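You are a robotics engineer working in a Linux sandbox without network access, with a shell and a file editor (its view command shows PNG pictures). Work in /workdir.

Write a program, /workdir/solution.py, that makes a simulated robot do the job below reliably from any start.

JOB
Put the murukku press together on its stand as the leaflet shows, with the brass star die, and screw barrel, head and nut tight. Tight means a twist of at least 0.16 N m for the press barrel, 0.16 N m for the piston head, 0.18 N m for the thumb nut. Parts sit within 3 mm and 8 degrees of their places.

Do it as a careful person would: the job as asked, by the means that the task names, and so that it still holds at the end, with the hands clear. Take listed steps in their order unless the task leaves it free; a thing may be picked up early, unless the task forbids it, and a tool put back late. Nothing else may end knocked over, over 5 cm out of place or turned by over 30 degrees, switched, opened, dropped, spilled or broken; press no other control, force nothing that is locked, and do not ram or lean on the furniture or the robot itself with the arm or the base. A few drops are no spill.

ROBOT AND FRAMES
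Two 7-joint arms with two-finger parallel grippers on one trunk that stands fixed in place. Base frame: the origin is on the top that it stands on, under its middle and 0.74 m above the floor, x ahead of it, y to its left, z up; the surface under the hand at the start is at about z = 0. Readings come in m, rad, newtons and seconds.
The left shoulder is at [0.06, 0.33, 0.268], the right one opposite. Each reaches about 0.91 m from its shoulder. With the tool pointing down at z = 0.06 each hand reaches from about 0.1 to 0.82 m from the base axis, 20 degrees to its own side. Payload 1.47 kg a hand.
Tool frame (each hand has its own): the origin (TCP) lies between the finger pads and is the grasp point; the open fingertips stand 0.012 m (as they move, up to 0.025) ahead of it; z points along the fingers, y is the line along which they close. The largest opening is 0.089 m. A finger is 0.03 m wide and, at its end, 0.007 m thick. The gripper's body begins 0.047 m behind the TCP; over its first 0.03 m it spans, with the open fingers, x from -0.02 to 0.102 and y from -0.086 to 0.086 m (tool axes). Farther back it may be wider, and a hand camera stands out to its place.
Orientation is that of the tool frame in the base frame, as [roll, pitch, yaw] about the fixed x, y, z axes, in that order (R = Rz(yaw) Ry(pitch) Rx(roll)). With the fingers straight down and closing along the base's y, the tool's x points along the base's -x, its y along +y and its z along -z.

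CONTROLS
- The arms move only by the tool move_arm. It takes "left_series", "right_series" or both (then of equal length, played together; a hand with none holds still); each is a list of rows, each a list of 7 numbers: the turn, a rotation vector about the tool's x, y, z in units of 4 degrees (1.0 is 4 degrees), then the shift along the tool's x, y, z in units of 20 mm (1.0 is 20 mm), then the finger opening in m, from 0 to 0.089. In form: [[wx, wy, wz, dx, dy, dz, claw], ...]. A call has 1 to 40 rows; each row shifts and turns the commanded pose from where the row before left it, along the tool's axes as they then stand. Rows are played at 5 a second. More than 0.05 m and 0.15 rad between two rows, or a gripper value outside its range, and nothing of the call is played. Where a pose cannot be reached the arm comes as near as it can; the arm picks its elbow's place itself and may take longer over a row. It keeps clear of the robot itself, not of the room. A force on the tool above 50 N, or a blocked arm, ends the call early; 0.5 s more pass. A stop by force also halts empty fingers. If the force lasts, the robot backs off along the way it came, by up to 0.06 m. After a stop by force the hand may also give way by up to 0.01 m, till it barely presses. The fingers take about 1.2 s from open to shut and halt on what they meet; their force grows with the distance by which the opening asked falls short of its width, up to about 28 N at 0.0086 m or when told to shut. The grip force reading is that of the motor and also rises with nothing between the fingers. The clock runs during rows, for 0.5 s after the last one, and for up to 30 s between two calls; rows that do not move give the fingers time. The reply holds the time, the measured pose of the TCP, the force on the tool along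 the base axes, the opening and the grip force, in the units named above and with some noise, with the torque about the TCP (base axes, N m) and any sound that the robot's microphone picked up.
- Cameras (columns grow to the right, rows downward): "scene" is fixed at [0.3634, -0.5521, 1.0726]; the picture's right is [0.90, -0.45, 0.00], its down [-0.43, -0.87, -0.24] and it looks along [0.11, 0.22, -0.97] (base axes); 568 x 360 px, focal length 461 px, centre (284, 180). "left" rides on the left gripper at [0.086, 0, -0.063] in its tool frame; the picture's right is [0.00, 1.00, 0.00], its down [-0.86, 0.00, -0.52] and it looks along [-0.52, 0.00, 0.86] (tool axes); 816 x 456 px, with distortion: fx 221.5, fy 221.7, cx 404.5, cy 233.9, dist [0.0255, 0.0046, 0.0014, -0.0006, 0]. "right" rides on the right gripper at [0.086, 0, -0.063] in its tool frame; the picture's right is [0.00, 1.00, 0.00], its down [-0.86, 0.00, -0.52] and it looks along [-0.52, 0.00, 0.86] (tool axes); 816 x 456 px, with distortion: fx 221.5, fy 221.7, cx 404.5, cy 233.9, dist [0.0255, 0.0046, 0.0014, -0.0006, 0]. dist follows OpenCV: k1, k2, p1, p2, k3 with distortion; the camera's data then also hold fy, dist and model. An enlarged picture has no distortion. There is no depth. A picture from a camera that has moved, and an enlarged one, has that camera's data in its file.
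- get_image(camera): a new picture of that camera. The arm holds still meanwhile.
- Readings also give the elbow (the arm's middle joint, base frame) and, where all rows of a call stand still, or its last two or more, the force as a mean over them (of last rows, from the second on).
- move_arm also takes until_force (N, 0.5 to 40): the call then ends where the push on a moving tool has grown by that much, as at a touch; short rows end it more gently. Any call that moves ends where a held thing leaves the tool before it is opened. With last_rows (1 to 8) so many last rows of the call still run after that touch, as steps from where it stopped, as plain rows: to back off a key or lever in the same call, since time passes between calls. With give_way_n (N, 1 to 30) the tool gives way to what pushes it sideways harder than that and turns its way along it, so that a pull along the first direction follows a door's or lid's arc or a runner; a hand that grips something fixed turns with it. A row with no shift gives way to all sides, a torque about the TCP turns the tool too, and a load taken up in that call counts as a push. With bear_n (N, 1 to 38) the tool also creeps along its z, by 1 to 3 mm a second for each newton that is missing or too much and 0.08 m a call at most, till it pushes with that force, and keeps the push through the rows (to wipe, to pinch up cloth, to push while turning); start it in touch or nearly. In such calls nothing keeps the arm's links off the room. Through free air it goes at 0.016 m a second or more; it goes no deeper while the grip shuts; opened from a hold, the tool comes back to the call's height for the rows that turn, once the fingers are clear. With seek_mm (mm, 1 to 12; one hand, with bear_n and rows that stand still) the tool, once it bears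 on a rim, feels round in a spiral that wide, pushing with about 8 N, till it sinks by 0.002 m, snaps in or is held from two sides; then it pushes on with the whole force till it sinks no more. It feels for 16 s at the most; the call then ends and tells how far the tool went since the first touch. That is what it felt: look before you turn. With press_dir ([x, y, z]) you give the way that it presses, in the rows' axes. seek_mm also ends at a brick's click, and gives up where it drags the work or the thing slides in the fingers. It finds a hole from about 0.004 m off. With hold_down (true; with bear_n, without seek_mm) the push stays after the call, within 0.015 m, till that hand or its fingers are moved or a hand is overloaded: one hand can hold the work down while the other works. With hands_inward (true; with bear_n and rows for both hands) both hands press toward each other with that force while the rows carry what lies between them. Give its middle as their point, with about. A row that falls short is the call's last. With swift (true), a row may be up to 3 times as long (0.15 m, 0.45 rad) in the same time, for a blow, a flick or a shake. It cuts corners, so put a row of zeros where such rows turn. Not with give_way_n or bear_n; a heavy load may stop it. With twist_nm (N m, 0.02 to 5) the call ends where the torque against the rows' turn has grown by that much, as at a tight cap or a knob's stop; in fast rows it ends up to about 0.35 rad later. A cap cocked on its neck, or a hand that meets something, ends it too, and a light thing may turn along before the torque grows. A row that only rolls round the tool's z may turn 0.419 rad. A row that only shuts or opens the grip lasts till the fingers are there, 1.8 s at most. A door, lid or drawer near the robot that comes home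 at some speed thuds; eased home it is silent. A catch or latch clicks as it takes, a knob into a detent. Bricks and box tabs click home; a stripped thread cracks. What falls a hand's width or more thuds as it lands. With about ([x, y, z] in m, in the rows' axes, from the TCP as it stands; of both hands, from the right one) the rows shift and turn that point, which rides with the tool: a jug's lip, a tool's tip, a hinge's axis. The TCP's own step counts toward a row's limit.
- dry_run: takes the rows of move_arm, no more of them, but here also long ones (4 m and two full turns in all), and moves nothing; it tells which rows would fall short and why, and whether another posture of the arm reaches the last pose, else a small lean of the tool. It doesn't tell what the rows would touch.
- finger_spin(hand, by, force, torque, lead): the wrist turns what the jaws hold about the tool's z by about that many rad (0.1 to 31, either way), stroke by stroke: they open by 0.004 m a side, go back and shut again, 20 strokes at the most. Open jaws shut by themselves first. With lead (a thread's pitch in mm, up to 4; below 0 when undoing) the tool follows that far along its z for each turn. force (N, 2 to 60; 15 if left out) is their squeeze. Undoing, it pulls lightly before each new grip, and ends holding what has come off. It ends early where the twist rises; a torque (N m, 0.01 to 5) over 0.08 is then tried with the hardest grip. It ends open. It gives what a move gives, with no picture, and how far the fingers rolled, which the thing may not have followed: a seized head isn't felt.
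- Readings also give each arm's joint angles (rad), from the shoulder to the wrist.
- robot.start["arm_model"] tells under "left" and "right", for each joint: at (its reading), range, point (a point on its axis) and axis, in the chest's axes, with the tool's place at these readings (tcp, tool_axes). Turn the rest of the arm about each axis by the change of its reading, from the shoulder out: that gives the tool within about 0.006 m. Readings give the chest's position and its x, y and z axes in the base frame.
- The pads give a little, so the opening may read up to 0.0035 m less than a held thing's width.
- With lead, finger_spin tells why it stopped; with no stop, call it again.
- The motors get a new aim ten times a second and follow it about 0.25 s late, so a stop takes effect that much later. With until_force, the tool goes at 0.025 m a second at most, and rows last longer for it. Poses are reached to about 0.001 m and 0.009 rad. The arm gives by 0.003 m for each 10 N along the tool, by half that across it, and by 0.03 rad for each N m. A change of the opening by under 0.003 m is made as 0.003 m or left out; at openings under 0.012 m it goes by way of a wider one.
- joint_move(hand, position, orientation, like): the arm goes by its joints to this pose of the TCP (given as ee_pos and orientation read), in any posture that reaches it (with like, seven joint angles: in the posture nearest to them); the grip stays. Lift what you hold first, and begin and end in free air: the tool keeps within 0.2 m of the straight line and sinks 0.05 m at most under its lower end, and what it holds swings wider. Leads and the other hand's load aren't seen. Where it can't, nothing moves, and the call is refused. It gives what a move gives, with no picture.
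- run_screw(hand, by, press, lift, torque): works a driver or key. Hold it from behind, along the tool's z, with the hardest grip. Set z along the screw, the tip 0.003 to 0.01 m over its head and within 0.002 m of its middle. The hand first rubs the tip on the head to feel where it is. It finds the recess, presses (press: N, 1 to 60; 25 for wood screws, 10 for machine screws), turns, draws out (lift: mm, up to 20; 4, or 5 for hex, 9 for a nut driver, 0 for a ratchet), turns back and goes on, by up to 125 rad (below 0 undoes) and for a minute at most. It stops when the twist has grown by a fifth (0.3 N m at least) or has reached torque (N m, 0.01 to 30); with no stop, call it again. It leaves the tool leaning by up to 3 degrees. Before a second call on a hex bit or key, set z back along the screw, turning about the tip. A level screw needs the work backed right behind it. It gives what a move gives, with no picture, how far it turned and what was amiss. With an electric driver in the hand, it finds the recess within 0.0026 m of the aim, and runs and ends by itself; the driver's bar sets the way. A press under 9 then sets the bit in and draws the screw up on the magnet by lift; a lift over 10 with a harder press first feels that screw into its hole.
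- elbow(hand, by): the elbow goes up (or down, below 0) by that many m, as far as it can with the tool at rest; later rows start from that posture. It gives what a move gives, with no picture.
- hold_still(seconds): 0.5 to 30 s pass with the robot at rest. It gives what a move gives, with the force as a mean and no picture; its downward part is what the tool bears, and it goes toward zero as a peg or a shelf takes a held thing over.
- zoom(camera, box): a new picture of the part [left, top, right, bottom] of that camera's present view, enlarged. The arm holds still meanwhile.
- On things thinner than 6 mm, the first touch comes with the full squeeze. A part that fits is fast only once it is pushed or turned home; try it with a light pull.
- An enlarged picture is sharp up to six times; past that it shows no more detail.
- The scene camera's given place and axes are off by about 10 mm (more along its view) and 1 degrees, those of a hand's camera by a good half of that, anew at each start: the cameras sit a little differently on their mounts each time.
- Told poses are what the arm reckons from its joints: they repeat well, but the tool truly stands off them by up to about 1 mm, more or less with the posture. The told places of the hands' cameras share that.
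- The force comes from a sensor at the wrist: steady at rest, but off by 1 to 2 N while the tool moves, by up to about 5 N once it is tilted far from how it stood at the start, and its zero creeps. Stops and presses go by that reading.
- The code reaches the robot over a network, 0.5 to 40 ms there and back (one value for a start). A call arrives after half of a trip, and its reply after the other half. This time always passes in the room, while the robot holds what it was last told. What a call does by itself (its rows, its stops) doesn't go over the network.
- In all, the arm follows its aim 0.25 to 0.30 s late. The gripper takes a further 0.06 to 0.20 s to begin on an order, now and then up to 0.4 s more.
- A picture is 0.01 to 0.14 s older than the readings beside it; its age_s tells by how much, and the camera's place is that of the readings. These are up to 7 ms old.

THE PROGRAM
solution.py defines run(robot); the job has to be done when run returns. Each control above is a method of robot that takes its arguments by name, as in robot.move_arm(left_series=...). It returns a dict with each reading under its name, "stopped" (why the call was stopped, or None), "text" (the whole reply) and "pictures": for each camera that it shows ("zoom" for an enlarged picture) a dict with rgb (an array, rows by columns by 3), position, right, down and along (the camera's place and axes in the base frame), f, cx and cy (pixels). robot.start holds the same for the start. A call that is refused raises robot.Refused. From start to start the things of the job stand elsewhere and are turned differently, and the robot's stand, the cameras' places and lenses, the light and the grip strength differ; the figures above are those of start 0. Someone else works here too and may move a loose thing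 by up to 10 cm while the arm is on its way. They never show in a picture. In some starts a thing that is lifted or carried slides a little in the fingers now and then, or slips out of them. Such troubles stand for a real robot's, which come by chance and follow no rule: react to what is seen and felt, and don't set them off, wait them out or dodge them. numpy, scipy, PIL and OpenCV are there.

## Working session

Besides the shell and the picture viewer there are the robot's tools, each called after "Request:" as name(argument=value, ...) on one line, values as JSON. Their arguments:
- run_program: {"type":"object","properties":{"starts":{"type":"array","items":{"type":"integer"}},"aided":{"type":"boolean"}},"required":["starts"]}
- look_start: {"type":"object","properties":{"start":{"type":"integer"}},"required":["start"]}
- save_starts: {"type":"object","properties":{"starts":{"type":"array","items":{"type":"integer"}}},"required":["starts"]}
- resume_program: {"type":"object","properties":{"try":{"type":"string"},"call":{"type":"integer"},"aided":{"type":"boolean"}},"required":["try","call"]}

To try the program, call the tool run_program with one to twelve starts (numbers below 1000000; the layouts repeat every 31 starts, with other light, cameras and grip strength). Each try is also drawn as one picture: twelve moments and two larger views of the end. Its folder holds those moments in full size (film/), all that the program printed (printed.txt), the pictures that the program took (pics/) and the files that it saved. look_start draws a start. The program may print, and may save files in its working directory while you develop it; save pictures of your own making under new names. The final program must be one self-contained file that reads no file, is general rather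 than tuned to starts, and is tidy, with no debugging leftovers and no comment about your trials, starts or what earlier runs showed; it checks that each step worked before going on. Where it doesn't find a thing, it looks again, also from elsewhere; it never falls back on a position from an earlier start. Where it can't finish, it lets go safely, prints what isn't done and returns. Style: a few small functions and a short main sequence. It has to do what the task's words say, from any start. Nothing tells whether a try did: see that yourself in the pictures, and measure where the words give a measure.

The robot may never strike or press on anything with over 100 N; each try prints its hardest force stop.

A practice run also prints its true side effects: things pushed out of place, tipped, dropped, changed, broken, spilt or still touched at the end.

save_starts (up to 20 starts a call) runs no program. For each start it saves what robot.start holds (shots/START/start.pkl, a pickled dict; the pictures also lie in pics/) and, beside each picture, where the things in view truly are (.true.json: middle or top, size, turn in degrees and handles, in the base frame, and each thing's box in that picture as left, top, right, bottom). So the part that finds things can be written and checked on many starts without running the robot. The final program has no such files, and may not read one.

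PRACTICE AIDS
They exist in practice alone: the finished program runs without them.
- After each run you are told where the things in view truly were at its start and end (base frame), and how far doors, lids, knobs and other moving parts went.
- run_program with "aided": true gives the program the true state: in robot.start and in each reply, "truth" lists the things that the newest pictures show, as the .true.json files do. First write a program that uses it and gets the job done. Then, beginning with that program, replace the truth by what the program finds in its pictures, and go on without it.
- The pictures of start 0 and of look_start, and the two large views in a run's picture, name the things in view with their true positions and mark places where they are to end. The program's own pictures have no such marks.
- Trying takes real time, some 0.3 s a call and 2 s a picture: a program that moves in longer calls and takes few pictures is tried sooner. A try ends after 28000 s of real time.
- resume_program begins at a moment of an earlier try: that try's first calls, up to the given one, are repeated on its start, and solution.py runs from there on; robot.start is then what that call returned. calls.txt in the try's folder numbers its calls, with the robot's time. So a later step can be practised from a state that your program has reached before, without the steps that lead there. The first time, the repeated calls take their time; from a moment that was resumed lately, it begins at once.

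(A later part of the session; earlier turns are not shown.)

```bash
cd /workdir; ls; ls dev dev/src; wc -l dev/src/*; cat dev/src/a_geom.py dev/src/b_parts.py
```

```text
dev
pics
runs
shots
solution.py
start0
dev:
a.png
b.png
base0.py
build.py
ed.py
kin0.py
lg.sh
m0.png
m1.png
m2.png
m3.png
mock.py
mont.py
spy.py
src
t1.py
t10.py
t11.py
t2.py
t3.py
t4.py
t5.py
t6.py
t7.py
t8.py
t9.py
tab.py
tab.txt
tab2.py
util.py
x0.py
x1.py
x2.py
x3.py
x4.py

dev/src:
a_geom.py
b_parts.py
c_view.py
d_fit.py
e_arm.py
f_world.py
g_find.py
h_look.py
i_grasp.py
  123 dev/src/a_geom.py
   56 dev/src/b_parts.py
   94 dev/src/c_view.py
  132 dev/src/d_fit.py
  202 dev/src/e_arm.py
  155 dev/src/f_world.py
  143 dev/src/g_find.py
  113 dev/src/h_look.py
  127 dev/src/i_grasp.py
 1145 total
"""Puts the murukku press together: ring, star die, barrel, piston head, crank, washer, thumb nut."""
import itertools
import math

import cv2
import numpy as np
from scipy import ndimage
from scipy.spatial import ConvexHull, cKDTree
from scipy.spatial.transform import Rotation

MM = 0.001
X, Y, Z = np.eye(3)
DOWN = np.diag([-1.0, 1.0, -1.0])


class Trouble(Exception):
    """A step did not work out."""


# ---------------------------------------------------------------- geometry

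def unit(v):
    return np.asarray(v, float) / np.linalg.norm(v)


def turn(vector):
    return cv2.Rodrigues(np.asarray(vector, float))[0]


def turn_vector(matrix):
    return Rotation.from_matrix(matrix).as_rotvec()


def swing(a, b):
    """The shortest turn that takes the direction a to b."""
    axis = np.cross(a, b)
    if np.linalg.norm(axis) < 1e-9:
        return np.eye(3) if np.dot(a, b) > 0 else turn(math.pi * unit(np.cross(a, [0.6, 0.48, 0.64])))
    return turn(unit(axis) * math.atan2(np.linalg.norm(axis), np.dot(a, b)))


def level(angle):
    return np.array([math.cos(angle), math.sin(angle), 0.0])


def bearing(v):
    return math.atan2(v[1], v[0])


def wrap(angle, period=2 * math.pi):
    return (angle + period / 2) % period - period / 2


def pose(place=(0, 0, 0), axes=np.eye(3)):
    result = np.eye(4)
    result[:3, :3], result[:3, 3] = axes, place
    return result


def inverse(frame):
    return pose(-frame[:3, :3].T @ frame[:3, 3], frame[:3, :3].T)


def apply(frame, points):
    return np.asarray(points) @ frame[:3, :3].T + frame[:3, 3]


def shifted(frame, shift):
    return pose(frame[:3, 3] + shift, frame[:3, :3])


def from_above(place, yaw):
    """A tool pose with the fingers straight down; at yaw 0 they close along y."""
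    return pose(place, turn(yaw * Z) @ DOWN)


def tilt_of(frame):
    return math.degrees(math.acos(np.clip(frame[2, 2], -1, 1)))


def gap(a, b):
    return float(np.linalg.norm(a[:3, 3] - b[:3, 3]))


def box(x, y, z):
    return np.array(list(itertools.product(x, y, z)), float)


def lathe(*profile, x=0.0):
    """The corners of a convex body of revolution; the profile is (radius, height) in mm."""
    angles = np.linspace(0, 2 * math.pi, 48, endpoint=False)
    return MM * np.vstack([np.c_[x + r * np.cos(angles), r * np.sin(angles), np.full(48, z)] for r, z in profile])


def in_polygon(points, polygon):
    """How far points lie inside a convex polygon whose corners run counter-clockwise."""
    edges = np.roll(polygon, -1, 0) - polygon
    inward = np.c_[-edges[:, 1], edges[:, 0]] / (np.linalg.norm(edges, axis=1)[:, None] + 1e-12)
    return (points @ inward.T - (polygon * inward).sum(1)).min(1)


def hull_order(points):
    return cv2.convexHull(points.astype(np.float32), returnPoints=False)[:, 0]


def ramp(value, low, high):
    return np.clip((value - low) / (high - low), 0, 1)


def skin(corners, spacing):
    """Points scattered over the surface of a convex body."""
    faces = corners[ConvexHull(corners).simplices]
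    areas = np.linalg.norm(np.cross(faces[:, 1] - faces[:, 0], faces[:, 2] - faces[:, 0]), axis=1) / 2
    chance, count = np.random.default_rng(0), int(areas.sum() / spacing ** 2)
    chosen = faces[chance.choice(len(faces), count, p=areas / areas.sum())]
    return np.vstack([corners, (chance.dirichlet(np.ones(3), count)[..., None] * chosen).sum(1)])


def box_distance(points, boxes):
    """The least distance from any of the points to any of the boxes; below 0 inside."""
    beyond = np.maximum(boxes[:, 0] - points[:, None], points[:, None] - boxes[:, 1])
    distances = np.linalg.norm(np.maximum(beyond, 0), axis=2) + np.minimum(beyond.max(2), 0)
    return distances.min(initial=1.0)


# ---------------------------------------------------------------- the things

class Thing:
    """Convex pieces, each with its colour, round an upright z axis that starts at the foot.

    A waist is a round stretch to take it by: its x, its lowest and highest z and its width, in mm.
    The rests are the angles about x, in degrees, at which it can lie.
    """

    def __init__(self, name, pieces, waists=(), rests=(0,), hole=(), spacing=3.5 * MM):
        self.name, self.pieces, self.waists, self.rests, self.hole = name, pieces, MM * np.array(waists), rests, hole
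        self.colours = [name for name in ("brass", "wood") if name in dict(pieces)] or ["steel"]
        self.corners = np.vstack([points for _, points in pieces])
        self.skin = np.vstack([skin(points, spacing) for _, points in pieces])
        self.middle = (self.corners.min(0) + self.corners.max(0)) / 2
        self.radius = np.linalg.norm(self.corners - self.middle, axis=1).max()
        self.height = self.corners[:, 2].max()
        self.pose = None

    @property
    def centre(self):
        return apply(self.pose, self.middle)


def make_things():
    disc = lathe((24.5, 0), (24.5, 2.4))
    lever = MM * np.vstack([box([0], (-7, 7), (0.5, 4.2)), box([66], (-8.5, 8.5), (0.5, 4.2))])
    things = [
        Thing("stand", [("shade", lathe((58, 0), (58, 16))),
                        ("wood", lathe((58, 16), (58, 19.6), (57.3, 21.3), (55.6, 22)))]),
        Thing("barrel", [("brass", lathe((24.5, 0), (24.5, 95)))], [(0, 70, 86, 50)], (0, 90)),
        Thing("ring", [("brass", lathe((29, 0), (29, 16)))], [(0, 7, 16, 58)], (0, 90, 180),
              [lathe((18, 0)), lathe((18, 3)), lathe((25.5, 16))]),
        Thing("head", [("brass", lathe((20, 0), (21.8, 2), (21.8, 6))), ("brass", lathe((8, 6), (8, 13))),
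                       ("steel", lathe((6, 13), (6, 102))), ("brass", lathe((29, 71.5), (29, 87))),
                       ("brass", lathe((10, 87), (9, 97))), ("steel", lathe((8, 102), (8, 107))),
                       ("steel", MM * box((-4, 4), (-4, 4), (107, 118))), ("steel", lathe((3, 118), (3, 131)))],
              [(0, 71.5, 87, 58)], (0, 84, 120)),
        Thing("star die", [("brass", disc)], [(0, -3.5, 2.4, 49)]),
        Thing("crank", [("brass", lathe((10.5, 0), (10.5, 12))), ("brass", lever),
                        ("wood", lathe((8, 4.2), (10, 30), (9.5, 40), (7, 46), x=63))],
              [(0, 2, 12, 21), (63, 22, 40, 20)], (0, 35, -35, 90, -90)),
        Thing("nut", [("brass", lathe((8, 0), (8, 4.5))), ("brass", lathe((14, 4.5), (14, 14)))],
              [(0, 4.5, 14, 28)], (0, 50, 90, 180)),
        Thing("copper die", [("wood", disc)]),
        Thing("steel die", [("steel", disc)]),
        Thing("washer", [("steel", lathe((11, 0), (11, 3)))], [(0, -3, 3, 22)]),
    ]
    return {thing.name: thing for thing in things}


LEVELS = (0.0, 0.012, 0.021)
BOARD_SIZES = ((0.25, 0.2), (0.22, 0.2))
LEAFLET = MM * np.vstack([box((-210, 210), (-97, 97), [0]), box((-210, 210), (43, 97), [265])])
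```

```bash
cd /workdir; cat dev/src/c_view.py dev/src/d_fit.py
```

```text
# ---------------------------------------------------------------- pictures

def logs(rgb):
    return np.log(cv2.GaussianBlur(rgb.astype(np.float32), (0, 0), 0.8) + 6)


class Eye:
    """What is learnt about a camera: its mounting error, and the tint that the bluish table has in it."""

    def __init__(self, picture):
        self.error, self.calibrated = np.eye(4), False
        pixels = logs(picture["rgb"]).reshape(-1, 3)
        lit = pixels[pixels[:, 1] > np.percentile(pixels[:, 1], 70) - 0.5]
        warmth = lit[:, 0] - lit[:, 2]
        self.tint = np.median((lit - lit[:, 1:2])[warmth < np.percentile(warmth, 30)], 0)


class View:
    """An undistorted picture with its camera, sorted by colours."""

    def __init__(self, picture, eye, hiding=()):
        axes = Rotation.from_matrix(np.c_[picture["right"], picture["down"], picture["along"]]).as_matrix()
        self.told, self.eye = pose(picture["position"], axes), eye
        self.f, self.middle = picture["f"], np.array([picture["cx"], picture["cy"]]) - 0.5
        rgb = np.ascontiguousarray(picture["rgb"])
        self.seen = np.ones(rgb.shape[:2], np.uint8)
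        if "dist" in picture:
            lens = np.array([[self.f, 0, self.middle[0]], [0, picture["fy"], self.middle[1]], [0, 0, 1]])
            plain = np.array([[self.f, 0, self.middle[0]], [0, self.f, self.middle[1]], [0, 0, 1]])
            rgb, white = (cv2.undistort(image, lens, np.array(picture["dist"]), None, plain)
                          for image in (rgb, 255 * self.seen))
            self.seen = (white == 255).astype(np.uint8)
        self.rgb, self.maps = rgb, {}
        self.seen[[0, -1]] = self.seen[:, [0, -1]] = 0
        for corners in hiding:
            self.paint(self.seen, corners, 0)

    @property
    def camera(self):
        return self.told @ self.eye.error

    def project(self, points):
        local = apply(inverse(self.camera), points)
        depth = np.maximum(local[..., 2], 0.004)
        return self.middle + self.f * local[..., :2] / depth[..., None], depth

    def paint(self, image, corners, value):
        pixels = np.clip(self.project(corners)[0], -2e4, 2e4)
        cv2.fillConvexPoly(image, np.int32(np.round(pixels[hull_order(pixels)])), value)

    def likeness(self, name):
        """For each pixel how much it looks like that stuff, from 0 to 1; steel is grey on a plain ground."""
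        plain = logs(self.rgb)
        r, g, b = np.moveaxis(plain - self.eye.tint, -1, 0)
        light = g - np.percentile(g, 70)
        if name == "brass":
            glare = ramp(np.exp(plain[..., :2].min(-1)), 238, 254)
            return np.maximum(ramp(g - b, 0.2, 0.5) * ramp(2 * g - r - b, 0.02, 0.22), glare)
        if name == "wood":
            return ramp(r - g, 0.18, 0.43) * ramp(r + b - 2 * g, -0.25, -0.05)
        if name == "table":
            return ramp(b - r, -0.2, -0.08) * ramp(light, -0.9, -0.5)
        if name == "paper":
            return ramp(r - b, 0.08, 0.2) * ramp(b - r, -0.6, -0.45) * ramp(light, -0.7, -0.3)
        if name == "board":
            return ramp(-light, 0.3, 0.7) * ramp(b - r, -0.5, -0.3)
        across = 0.12 * self.f * max(0.3, -self.camera[2, 2]) / self.camera[2, 3]
        small = cv2.medianBlur(self.rgb[::4, ::4].copy(), int(np.clip(across // 8 * 2 + 1, 5, 199)))
        rise = plain - logs(cv2.resize(small, self.rgb.shape[1::-1]))
        stands_out = np.maximum(rise[..., 1], 0) + 3 * np.maximum(rise[..., 0] - rise[..., 2], 0)
        return ramp(stands_out, 0.15, 0.65) * ramp(b - r, -0.65, -0.45)

    def colour(self, name):
        """The likeness, with NaN where the view is blocked and along the picture's border."""
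        if name not in self.maps:
            self.maps[name] = np.where(self.seen, self.likeness(name), np.nan).astype(np.float32)
        return self.maps[name]

    def sample(self, name, pixels):
        return ndimage.map_coordinates(self.colour(name), np.moveaxis(pixels[..., ::-1], -1, 0), order=1, cval=np.nan)

    def covers(self, point):
        pixel, depth = self.project(point)
        return depth > 0.03 and (0 < pixel).all() and (pixel < self.seen.shape[::-1]).all()

    def shows(self, name, points):
        """The likeness at the nearest pixel to each point."""
        local = points.astype(np.float32) @ np.float32(self.camera[:3, :3]) - np.float32(self.camera[:3, 3] @ self.camera[:3, :3])
        scale = self.f / np.maximum(local[..., 2], 1e-4)
        image = self.colour(name)
        u, v = (np.clip(local[..., axis] * scale + np.float32(self.middle[axis] + 0.5), 0, size - 1).astype(np.intp)
                for axis, size in enumerate(image.shape[::-1]))
        return image[v, u]

# ---------------------------------------------------------------- fitting outlines to pictures

def trace(view, corners, spacing):
    """Points along the outline of a convex piece: in space, in the picture, their outward normals, the polygon."""
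    pixels, depth = view.project(corners)
    order = hull_order(pixels)
    polygon, ahead = pixels[order], np.roll(order, -1)
    edges = pixels[ahead] - polygon
    lengths = np.linalg.norm(edges, axis=1) + 1e-9
    ends = np.cumsum(lengths)
    count = int(np.clip(ends[-1] * depth.mean() / view.f / spacing, 12, 150))
    along = (np.arange(count) + 0.5) * ends[-1] / count
    edge = np.searchsorted(ends, along)
    share = (1 - (ends[edge] - along) / lengths[edge])[:, None]
    points = corners[order[edge]] * (1 - share) + corners[ahead[edge]] * share
    normals = np.c_[edges[edge, 1], -edges[edge, 0]] / lengths[edge, None]
    return points, view.project(points)[0], normals, polygon


def outline(view, thing, frame, others=()):
    """The visible outline of a thing, piece by piece: colour, points, pixels, normals."""
    traced = [(colour, *trace(view, apply(frame, corners), 1.5 * MM)) for colour, corners in thing.pieces]
    margin = 1.0 * MM * view.f / view.project(frame[:3, 3])[1]
    covers = [polygon for *_, polygon in traced] + list(others)
    result = []
    for index, (colour, points, pixels, normals, _) in enumerate(traced):
        if colour in thing.colours:
            free = np.ones(len(points), bool)
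            for other, polygon in enumerate(covers):
                if other != index:
                    free &= in_polygon(pixels, polygon) < -margin
            result.append((colour, points[free], pixels[free], normals[free]))
    rims = [trace(view, apply(frame, corners), 1.5 * MM) for corners in thing.hole]
    for points, pixels, normals, own in rims:
        free = np.ones(len(points), bool)
        for *_, polygon in rims:
            free &= (polygon is own) | (in_polygon(pixels, polygon) > 0)
        for polygon in others:
            free &= in_polygon(pixels, polygon) < -margin
        result.append((thing.pieces[0][0], points[free], pixels[free], -normals[free]))
    return [piece for piece in result if len(piece[1])]


def find_edges(view, colour, pixels, normals, reach):
    """Where along each normal the colour ends, in pixels, and how clearly; NaN where that is hidden."""
    step = max(0.6, reach / 8)
    offsets = step * np.arange(-11, 12)
    profile = view.sample(colour, pixels[:, None] + offsets[:, None] * normals[:, None])
    hidden = np.isnan(profile[:, 8:15]).any(1)
    drop = np.nan_to_num(profile[:, :-1] - profile[:, 1:])
    where = (offsets[1:] + offsets[:-1]) / 2
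    window = np.ones(5)
    strength = ndimage.convolve1d(drop, window, mode="constant")
    best = np.argmax(strength * np.exp(-0.5 * (where / (8 * step)) ** 2), 1)
    near = np.maximum(drop, 0) * (np.abs(np.arange(len(where)) - best[:, None]) <= 3)
    found = (near * where).sum(1) / (near.sum(1) + 1e-6)
    return found, np.where(hidden, np.nan, np.clip(strength[np.arange(len(best)), best], 0, 1))


def edge_terms(view, thing, frame, others, reach):
    """Misses of the outline in m, their clearness, and their slopes for the thing's and the camera's motion."""
    camera, terms = view.camera, []
    for colour, points, pixels, normals in outline(view, thing, frame, others):
        local = apply(inverse(camera), points)
        scale = np.maximum(local[:, 2], 0.004) / view.f
        miss, clear = find_edges(view, colour, pixels, normals, reach / scale.mean())
        slope = np.c_[normals, -(normals * (pixels - view.middle) / view.f).sum(1)]
        world = slope @ camera[:3, :3].T
        terms.append(np.c_[miss * scale, clear, scale, world, np.cross(points - frame[:3, 3], world),
                           -slope, -np.cross(local, slope)])
    terms = np.vstack(terms) if terms else np.zeros((0, 15))
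    return terms[~np.isnan(terms[:, 1])]


def silhouettes(view, things):
    polygons = []
    for thing in things:
        for _, corners in thing.pieces:
            pixels = view.project(apply(thing.pose, corners))[0]
            polygons.append(pixels[hull_order(pixels)])
    return polygons


def nudge(frame, step):
    return pose(frame[:3, 3] + step[:3], turn(step[3:]) @ frame[:3, :3])


LOOSE = np.array([0.02, 0.02, 0.02, 0.5, 0.5, 0.5])
LEVEL = np.array([0.02, 0.02, 0.02, 1e-5, 1e-5, 0.5])
RESTING = np.array([0.02, 0.02, 1e-6, 1e-5, 1e-5, 0.5])
COARSE_TO_FINE = MM * np.array([10, 8, 5, 3, 2, 1.5, 1.5])


def solve_step(terms, slopes, reach, prior, moved):
    """A robust least-squares step that shrinks the misses, held back by the prior's spreads."""
    miss, clear, pixel = terms[:, 0], terms[:, 1], terms[:, 2]
    spread, step = np.maximum(reach / 3, pixel), np.zeros(len(prior))
    for _ in range(3):
        weight = clear ** 2 / (spread ** 2 + (miss - slopes @ step) ** 2) / 10
        step = np.linalg.solve(slopes.T * weight @ slopes + np.diag(prior ** -2.0),
                               slopes.T @ (weight * miss) - moved / prior ** 2)
    return step, float(np.mean((clear > 0.35) & (np.abs(miss - slopes @ step) < 1.0 * MM + pixel)))


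def change(start, frame):
    return np.r_[frame[:3, 3] - start[:3, 3], turn_vector(frame[:3, :3] @ start[:3, :3].T)]


def fit(thing, start, views, freedom=LOOSE, reaches=COARSE_TO_FINE, others=()):
    """The pose near start at which the thing's outline matches the pictures, and the share of it that does."""
    frame, match, covers = start, 0.0, [silhouettes(view, others) for view in views]
    for reach in reaches:
        terms = np.vstack([edge_terms(view, thing, frame, cover, reach) for view, cover in zip(views, covers)])
        if len(terms) < 12:
            return frame, 0.0
        step, match = solve_step(terms, terms[:, 3:9], reach, freedom, change(start, frame))
        frame = nudge(frame, step)
    return frame, match


def fit_mounting(eye, stand, views, others):
    """Learns a camera's mounting error, and the stand's place, from pictures of the stand from many sides."""
    start, match = stand.pose, 0.0
    prior = np.r_[RESTING, [0.008] * 3, [0.015] * 3]
    for reach in np.r_[0.02, 0.02, COARSE_TO_FINE]:
        terms = np.vstack([edge_terms(view, stand, stand.pose, silhouettes(view, others), reach) for view in views])
        moved = np.r_[change(start, stand.pose), change(np.eye(4), eye.error)]
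        step, match = solve_step(terms, terms[:, 3:], reach, prior, moved)
        stand.pose = nudge(stand.pose, step[:6])
        eye.error = eye.error @ pose(step[6:9], turn(step[9:]))
    return match
```

```bash
cd /workdir; cat dev/src/e_arm.py dev/src/f_world.py
```

```text
# ---------------------------------------------------------------- the arms

OPEN, SHUT = 0.089, 0.0
JOINT_ROOM = 0.3


def finger_tip(width):
    """How far the fingertips stand ahead of the TCP at this opening."""
    return math.sqrt(0.055 ** 2 - (width / 2 - 0.009) ** 2) - 0.0298


def gripper_boxes(width):
    """The gripper at this opening as boxes in the tool frame: lowest and highest corners."""
    half, tip = width / 2, finger_tip(width)
    finger = [((-0.015, half, tip - 0.015), (0.015, half + 0.0075, tip)),
              ((-0.016, half, tip - 0.040), (0.016, half + 0.014, tip - 0.015)),
              ((-0.016, half, tip - 0.062), (0.016, half + 0.036, tip - 0.036))]
    mirrored = [((low[0], -high[1], low[2]), (high[0], -low[1], high[2])) for low, high in finger]
    body = [((-0.020, -half - 0.042, -0.095), (0.020, half + 0.042, -0.047)),
            ((-0.030, -0.058, -0.100), (0.030, 0.058, -0.060)),
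            ((-0.042, -0.062, -0.170), (0.042, 0.062, -0.090)),
            ((0.068, -0.018, -0.100), (0.110, 0.018, -0.047)),
            ((0.035, -0.012, -0.135), (0.080, 0.012, -0.070)),
            ((-0.058, -0.022, -0.180), (-0.030, 0.022, -0.068)),
            ((-0.046, -0.046, -0.310), (0.046, 0.046, -0.170))]
    return np.array(finger + mirrored + body)


def gripper_corners(width):
    return [box(*limits.T) for limits in gripper_boxes(width)]


class Chain:
    """The joints of one arm. Its methods take many postures or poses at once."""

    def __init__(self, model, chest):
        self.zero, self.limits = np.array(model["at"]), np.array(model["range"])
        self.pivots = apply(chest, model["point"])
        self.axes = np.array([chest[:3, :3] @ unit(axis) for axis in model["axis"]])
        self.tool = chest @ pose(model["tcp"], Rotation.from_matrix(np.transpose(model["tool_axes"])).as_matrix())
        self.shoulder = self.pivots[0]

    def forward(self, joints):
        """The tool's poses, and the places and axes of the joints."""
        frames, pivots, axes = np.tile(np.eye(4), (len(joints), 1, 1)), [], []
        for pivot, axis, angles in zip(self.pivots, self.axes, (joints - self.zero).T):
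            pivots.append(frames[:, :3, :3] @ pivot + frames[:, :3, 3])
            axes.append(frames[:, :3, :3] @ axis)
            step = np.tile(np.eye(4), (len(joints), 1, 1))
            step[:, :3, :3] = Rotation.from_rotvec(angles[:, None] * axis).as_matrix()
            step[:, :3, 3] = pivot - step[:, :3, :3] @ pivot
            frames = frames @ step
        return frames @ self.tool, np.stack(pivots, 1), np.stack(axes, 1)

    def solve(self, goals):
        """The postures with the elbow up that reach these poses, and how far each keeps from the arm's limits."""
        joints = np.tile([0.0, 0.3, 0.0, 1.3, 0.0, 1.0, 0.0], (len(goals), 1))
        wrists = goals[:, :3, 3] - 0.27 * goals[:, :3, 2] - self.shoulder
        ahead = bearing(self.forward(joints[:1])[0][0, :3, 3] - self.shoulder)
        joints[:, 0] = np.sign(self.axes[0, 2]) * wrap(np.arctan2(wrists[:, 1], wrists[:, 0]) - ahead)
        frames, _, axes = self.forward(joints)
        twist = Rotation.from_matrix(goals[:, :3, :3] @ frames[:, :3, :3].transpose(0, 2, 1)).as_quat()
        joints[:, 6] = wrap(2 * np.arctan2((twist[:, :3] * axes[:, 6]).sum(1), twist[:, 3]))
        for _ in range(25):
            frames, pivots, axes = self.forward(joints)
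            turns = Rotation.from_matrix(goals[:, :3, :3] @ frames[:, :3, :3].transpose(0, 2, 1)).as_rotvec()
            miss = np.c_[goals[:, :3, 3] - frames[:, :3, 3], 0.2 * turns]
            slopes = np.concatenate([np.cross(axes, frames[:, None, :3, 3] - pivots), 0.2 * axes], 2)
            weighted = slopes * np.array([1, 1, 0.2, 1, 0.5, 1, 1])[:, None]
            damped = slopes.transpose(0, 2, 1) @ weighted + 2e-4 * np.eye(6)
            step = (weighted @ np.linalg.solve(damped, miss[..., None]))[..., 0]
            joints += step / np.maximum(1, np.abs(step).max(1) / 0.4)[:, None]
        joints[:, 6] = wrap(joints[:, 6])
        room = np.minimum(joints - self.limits[:, 0], self.limits[:, 1] - joints).min(1)
        stretch = np.linalg.norm(pivots[:, 5] - self.shoulder, axis=1)
        room = np.minimum(room, JOINT_ROOM + 20 * (0.635 - stretch))
        return joints, np.where(np.linalg.norm(miss, axis=1) < 1 * MM, room, -1.0)

    def bodies(self, goals):
        """For each tool pose, points along the upper arm, the forearm and the wrist, and the room left to the joints."""
        goals = np.array(goals)
        joints, room = self.solve(goals)
        pivots, hands = self.forward(joints)[1], goals[:, :3, 3] - 0.05 * goals[:, :3, 2]
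        links = ((pivots[:, 1], pivots[:, 3]), (pivots[:, 3], pivots[:, 5]), (hands - 0.25 * goals[:, :3, 2], hands))
        return np.concatenate([np.linspace(*ends, 6, axis=1) for ends in links], 1), room


class Arm:
    """One arm with its gripper and camera. It tracks the commanded pose (aim), to which the rows add.

    Its posts are where it may wait while the other arm works; its hold is the pose of its load in the tool frame.
    """

    def __init__(self, robot, side):
        self.robot, self.side, self.lens = robot, side, robot.start["pictures"][side]
        chest = pose(robot.start["chest position"], np.transpose(robot.start["chest axes"]))
        self.chain = Chain(robot.start["arm_model"][side], chest)
        self.read(robot.start)
        self.aim, self.claw, self.eye = self.pose, OPEN, Eye(self.lens)
        self.mount = inverse(self.pose) @ View(self.lens, self.eye).told
        self.load = self.hold = None
        self.outward = bearing(self.pose[:3, 3] - self.chain.shoulder)
        self.posts, self.steadying = [], False

    def drawn_in(self, angle):
        """A pose high up and near the shoulder, this far round from where the hand stood at first."""
        place = self.chain.shoulder * (1, 1, 0) + 0.25 * level(self.outward + angle) + 0.55 * Z
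        return from_above(place, self.outward + angle + math.pi)

    @property
    def waiting(self):
        return any(gap(self.pose, post) < 0.02 for post in self.posts)

    def read(self, reply):
        reading = {key[len(self.side) + 1:]: value for key, value in reply.items() if key.startswith(self.side)}
        self.pose = pose(reading["ee_pos"], Rotation.from_euler("xyz", reading["orientation"]).as_matrix())
        self.joints, self.width = np.array(reading["joint angles"]), reading["gripper_width"]
        self.force, self.torque = np.array(reading["ft_force"]), np.array(reading["torque"])
        return reply

    def skill(self, name, **options):
        reply = self.read(getattr(self.robot, name)(hand=self.side, **options))
        self.aim = self.pose
        return reply

    def rows(self, goals, stride=0.04, angle=0.13):
        rows, frame = [], self.aim
        for goal in goals:
            shift, spin = goal[:3, 3] - frame[:3, 3], turn_vector(frame[:3, :3].T @ goal[:3, :3])
            count = max(1, math.ceil(max(np.linalg.norm(shift) / stride, np.linalg.norm(spin) / angle)))
            for index in range(count):
                axes = frame[:3, :3] @ turn(spin * index / count)
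                row = [*np.degrees(spin / count) / 4, *axes.T @ shift / count / 0.02, self.claw]
                rows.append([float(number) for number in row])
            frame = goal
        return rows

    def play(self, rows, **options):
        return self.read(self.robot.move_arm(**{self.side + "_series": rows}, **options))

    def off(self, frame):
        """How far the tool is from a pose, counting a radian as 0.1 m."""
        miss = change(self.pose, frame)
        return np.linalg.norm(miss[:3]) + 0.1 * np.linalg.norm(miss[3:])

    def move(self, *goals, stride=0.04, **options):
        """Goes through the poses; tells why it was stopped, if it was."""
        rows = self.rows(goals, stride)
        for first in range(0, len(rows), 40):
            stopped = self.play(rows[first:first + 40], **options)["stopped"]
            if stopped:
                self.aim = self.pose
                return stopped
        self.aim = goals[-1]
        return None

    def go(self, *goals, stride=0.04):
        """Goes through free air, and makes sure that it has arrived."""
        for _ in range(3):
            stopped = self.move(*goals, stride=stride)
            if stopped:
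                raise Trouble(f"the {self.side} arm was stopped: {stopped}")
            miss = self.off(goals[-1])
            if miss < 2 * MM:
                return
            self.aim, goals = self.pose, goals[-1:]
            if miss > 0.04:
                break
        if miss > 4 * MM:
            raise Trouble(f"the {self.side} arm fell short")

    def can_go(self, goals):
        rows = self.rows(goals, stride=0.3, angle=1.0)
        return "would fall short" not in self.robot.dry_run(**{self.side + "_series": rows})["text"]

    def grip(self, claw):
        self.claw = float(np.clip(claw, SHUT, OPEN))
        self.play(self.rows([self.aim]))

    def rest(self, seconds=0.5):
        self.read(self.robot.hold_still(seconds=seconds))
        return self.force

    def own_parts(self):
        return [apply(self.pose, 1.03 * corners) for corners in gripper_corners(self.width)[:7]]

    def look(self):
        return View(self.robot.get_image(camera=self.side)["pictures"][self.side], self.eye, self.own_parts())

    def zoom(self, place, radius):
        """An enlarged view of the ball of this radius round a place."""
        height, width = self.lens["rgb"].shape[:2]
        local = apply(inverse(self.pose @ self.mount @ self.eye.error), place)
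        middle = np.array([self.lens["cx"], self.lens["cy"]]) + self.lens["f"] * local[:2] / local[2]
        half = np.clip(self.lens["f"] * radius * np.linalg.norm(local) / local[2] ** 2, height / 12, height / 2)
        half = half * np.array([width / height, 1])
        middle = np.clip(middle, half, (width, height) - half)
        corners = [int(number) for number in (*(middle - half), *(middle + half))]
        picture = self.robot.zoom(camera=self.side, box=corners)["pictures"]["zoom"]
        return View(picture, self.eye, self.own_parts())


# ---------------------------------------------------------------- the room and the ways through it

FAR = 0.04
MAST = [lathe((52, 0), (52, 90)), MM * box((-140, 85), (-28, 28), (80, 125)),
        MM * np.vstack([box((-25, 25), (-22, 22), [120]), box((-250, -200), (-22, 22), [900])])]


class World:
    """All that is known of the workplace."""

    def __init__(self, robot):
        self.things = make_things()
        self.arms = [Arm(robot, side) for side in ("left", "right")]
        columns = [lathe((66, 0), (66, 300)) + arm.chain.shoulder * (1, 1, 0) for arm in self.arms]
        self.robot_skin = np.vstack([skin(corners, 0.012) for corners in MAST + columns])
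        self.leaflet = Thing("leaflet", [("paper", LEAFLET)], spacing=0.012)
        self.walls, self.boards, self.bare = np.zeros((0, 4)), np.zeros((0, 3)), np.zeros((0, 3))
        self.stack = []

    def place_leaflet(self, frame):
        """The leaflet stands at the back wall; the bench is taken to end a little beyond the robot's work."""
        self.leaflet.pose = frame
        shoulders = apply(inverse(frame), [arm.chain.shoulder for arm in self.arms])[:, 0]
        limits = [(-Y, 0.1), (-X, max(0.72, shoulders.max() + 0.15)), (X, max(0.72, 0.25 - shoulders.min()))]
        self.walls = np.array([[*inward, distance] for inward, distance in limits]) @ inverse(frame)
        for arm in self.arms:
            arm.posts = [arm.drawn_in(0)]
            for way in (0.45, -0.45):
                posts = (arm.drawn_in(way * count) for count in range(1, 4))
                arm.posts += itertools.takewhile(lambda post: self.has_room(arm, post), posts)

    def has_room(self, arm, post):
        bodies, room = arm.chain.bodies([post])
        hand = self.clearance([post], gripper_boxes(OPEN), self.robot_skin)
        return room[0] > JOINT_ROOM and self.inside_walls(bodies[0, 3:]).min() > 0.08 and hand >= FAR

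    def other(self, arm):
        return self.arms[arm is self.arms[0]]

    def located(self, but=()):
        return [thing for thing in self.things.values() if thing.pose is not None and thing not in but]

    def obstacles(self, but=()):
        things = [apply(thing.pose, thing.skin) for thing in self.located(but) + [self.leaflet]]
        hands = [apply(arm.pose, skin(corners, 0.008))
                 for arm in self.arms if arm.steadying for corners in gripper_corners(arm.width)]
        return np.vstack([self.robot_skin, self.boards] + things + hands)

    def inside_walls(self, points):
        return (points @ self.walls[:, :3].T + self.walls[:, 3]).min(-1, initial=1.0)

    def on_bench(self, places):
        """Those of the places that are not behind a wall, under the leaflet or in the robot."""
        outline = apply(self.leaflet.pose, LEAFLET)[:, :2]
        axes = cKDTree([(0, 0)] + [arm.chain.shoulder[:2] for arm in self.arms])
        return places[(self.inside_walls(places) > 0) & (axes.query(places[:, :2])[0] > 0.075)
                      & (in_polygon(places[:, :2], outline[hull_order(outline)]) < 0)]

    def clearance(self, frames, boxes, points, corners=None):
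        """The least distance of the boxes, carried through these poses, to the points, the table and the walls."""
        if corners is None:
            corners = np.vstack([box(*limits.T) for limits in boxes])
        low, high, least = boxes[:, 0].min(0) - FAR, boxes[:, 1].max(0) + FAR, FAR
        for frame in frames:
            local, placed = apply(inverse(frame), points), apply(frame, corners)
            near = local[((local > low) & (local < high)).all(1)]
            least = min(least, box_distance(near, boxes), placed[:, 2].min(), self.inside_walls(placed).min() - 0.02)
        return least

    def distances(self, arm, bodies):
        """How far each of these bodies of an arm keeps from the other arm at each place where that may wait."""
        other = self.other(arm)
        waiting = other.chain.bodies([other.pose] if other.steadying else other.posts)[0]
        return np.array([cKDTree(body).query(bodies)[0].min(1) for body in waiting])

    def reaches(self, arm, frames):
        """For each tool pose, whether the arm gets there at ease, clear of walls, leaflet and the other arm."""
        bodies, room = arm.chain.bodies(frames)
        limbs = bodies[:, 3:12]
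        clear = (self.distances(arm, bodies).max(0) > 0.14) & (self.inside_walls(limbs).min(1) > 0.08)
        clear &= cKDTree(apply(self.leaflet.pose, self.leaflet.skin)).query(limbs)[0].min(1) > 0.08
        return clear & (room > JOINT_ROOM)


def between(start, goal, stride=0.02):
    step = change(start, goal)
    count = max(1, math.ceil(max(np.linalg.norm(step[:3]) / stride, np.linalg.norm(step[3:]) / (6 * stride))))
    return [nudge(start, step * (index + 1) / count) for index in range(count)]


def routes(arm, goal):
    """Ways to the goal, the lowest first: up, across with the wrist turning the way that its joint allows, down."""
    start, end = arm.aim, arm.chain.solve(goal[None])[0][0]
    count = 2 + int(max(np.abs(end - arm.joints).max() / 0.35, gap(start, goal) / 0.08))
    arc = arm.chain.forward(np.linspace(arm.joints, end, count))[0]
    line = np.linspace(start[:3, 3], goal[:3, 3], count)
    for height in (0.0, 0.1, 0.14, 0.18, 0.22, 0.27, 0.32, 0.38, 0.44):
        if height == 0 or height > line[:, 2].min():
            for bend in (0.0, 1.0, -1.0):
                places = line + bend * (arc[:, :3, 3] - line) * (1, 1, 0)
                places[:, 2] = np.maximum(places[:, 2], height)
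                axes = [start[:3, :3], *arc[1:-1, :3, :3], goal[:3, :3]]
                yield [pose(*stop) for stop in zip(places, axes)] + [goal]


def route_is_free(world, arm, route, margin=0.015):
    frames = [frame for pair in zip([arm.aim] + route, route) for frame in between(*pair)]
    points = world.obstacles(but=[arm.load])
    bodies = [(np.eye(4), gripper_boxes(max(arm.width, arm.claw)), None)]
    if arm.load:
        bounds = np.array([(corners.min(0), corners.max(0)) for _, corners in arm.load.pieces])
        bodies.append((arm.hold, bounds, arm.load.corners))
    for offset, boxes, corners in bodies:
        at_ends = world.clearance([arm.aim @ offset, route[-1] @ offset], boxes, points, corners)
        for frame in frames[::-1]:
            near_end = min(gap(frame, arm.aim), gap(frame, route[-1])) < 2 * margin
            needed = min(margin, at_ends - 2 * MM) if near_end else margin
            if world.clearance([frame @ offset], boxes, points, corners) < needed:
                return False
    return True


def go_by_free_route(world, arm, goal, onward=()):
    """Goes to a pose if there is a free way there, and on from there through the onward poses."""
    free = (route for route in routes(arm, goal) if route_is_free(world, arm, route))
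    for route in itertools.islice(free, 7):
        if arm.can_go(route + list(onward)):
            arm.go(*route, stride=0.03 if arm.load else 0.045)
            return True
    return False


def make_way(world, arm, goal):
    """Sends the other arm to the post that leaves an arm the most room on its way."""
    other = world.other(arm)
    if not other.steadying:
        bodies = arm.chain.bodies(between(arm.aim, goal, 0.1))[0]
        room = np.minimum(world.distances(arm, bodies).min(1), 0.24)
        away = np.array([gap(other.pose, post) for post in other.posts])
        for index in np.argsort(0.04 * (away > 0.02) + 0.02 * away - room):
            if away[index] < 0.02 or go_by_free_route(world, other, other.posts[index]):
                break


def try_travel(world, arm, goal, onward=()):
    make_way(world, arm, goal)
    return go_by_free_route(world, arm, goal, onward)


def travel(world, arm, goal):
    """Moves the hand, with what it holds, to a pose in free air."""
    if not try_travel(world, arm, goal):
        raise Trouble(f"no free way for the {arm.side} arm")
```

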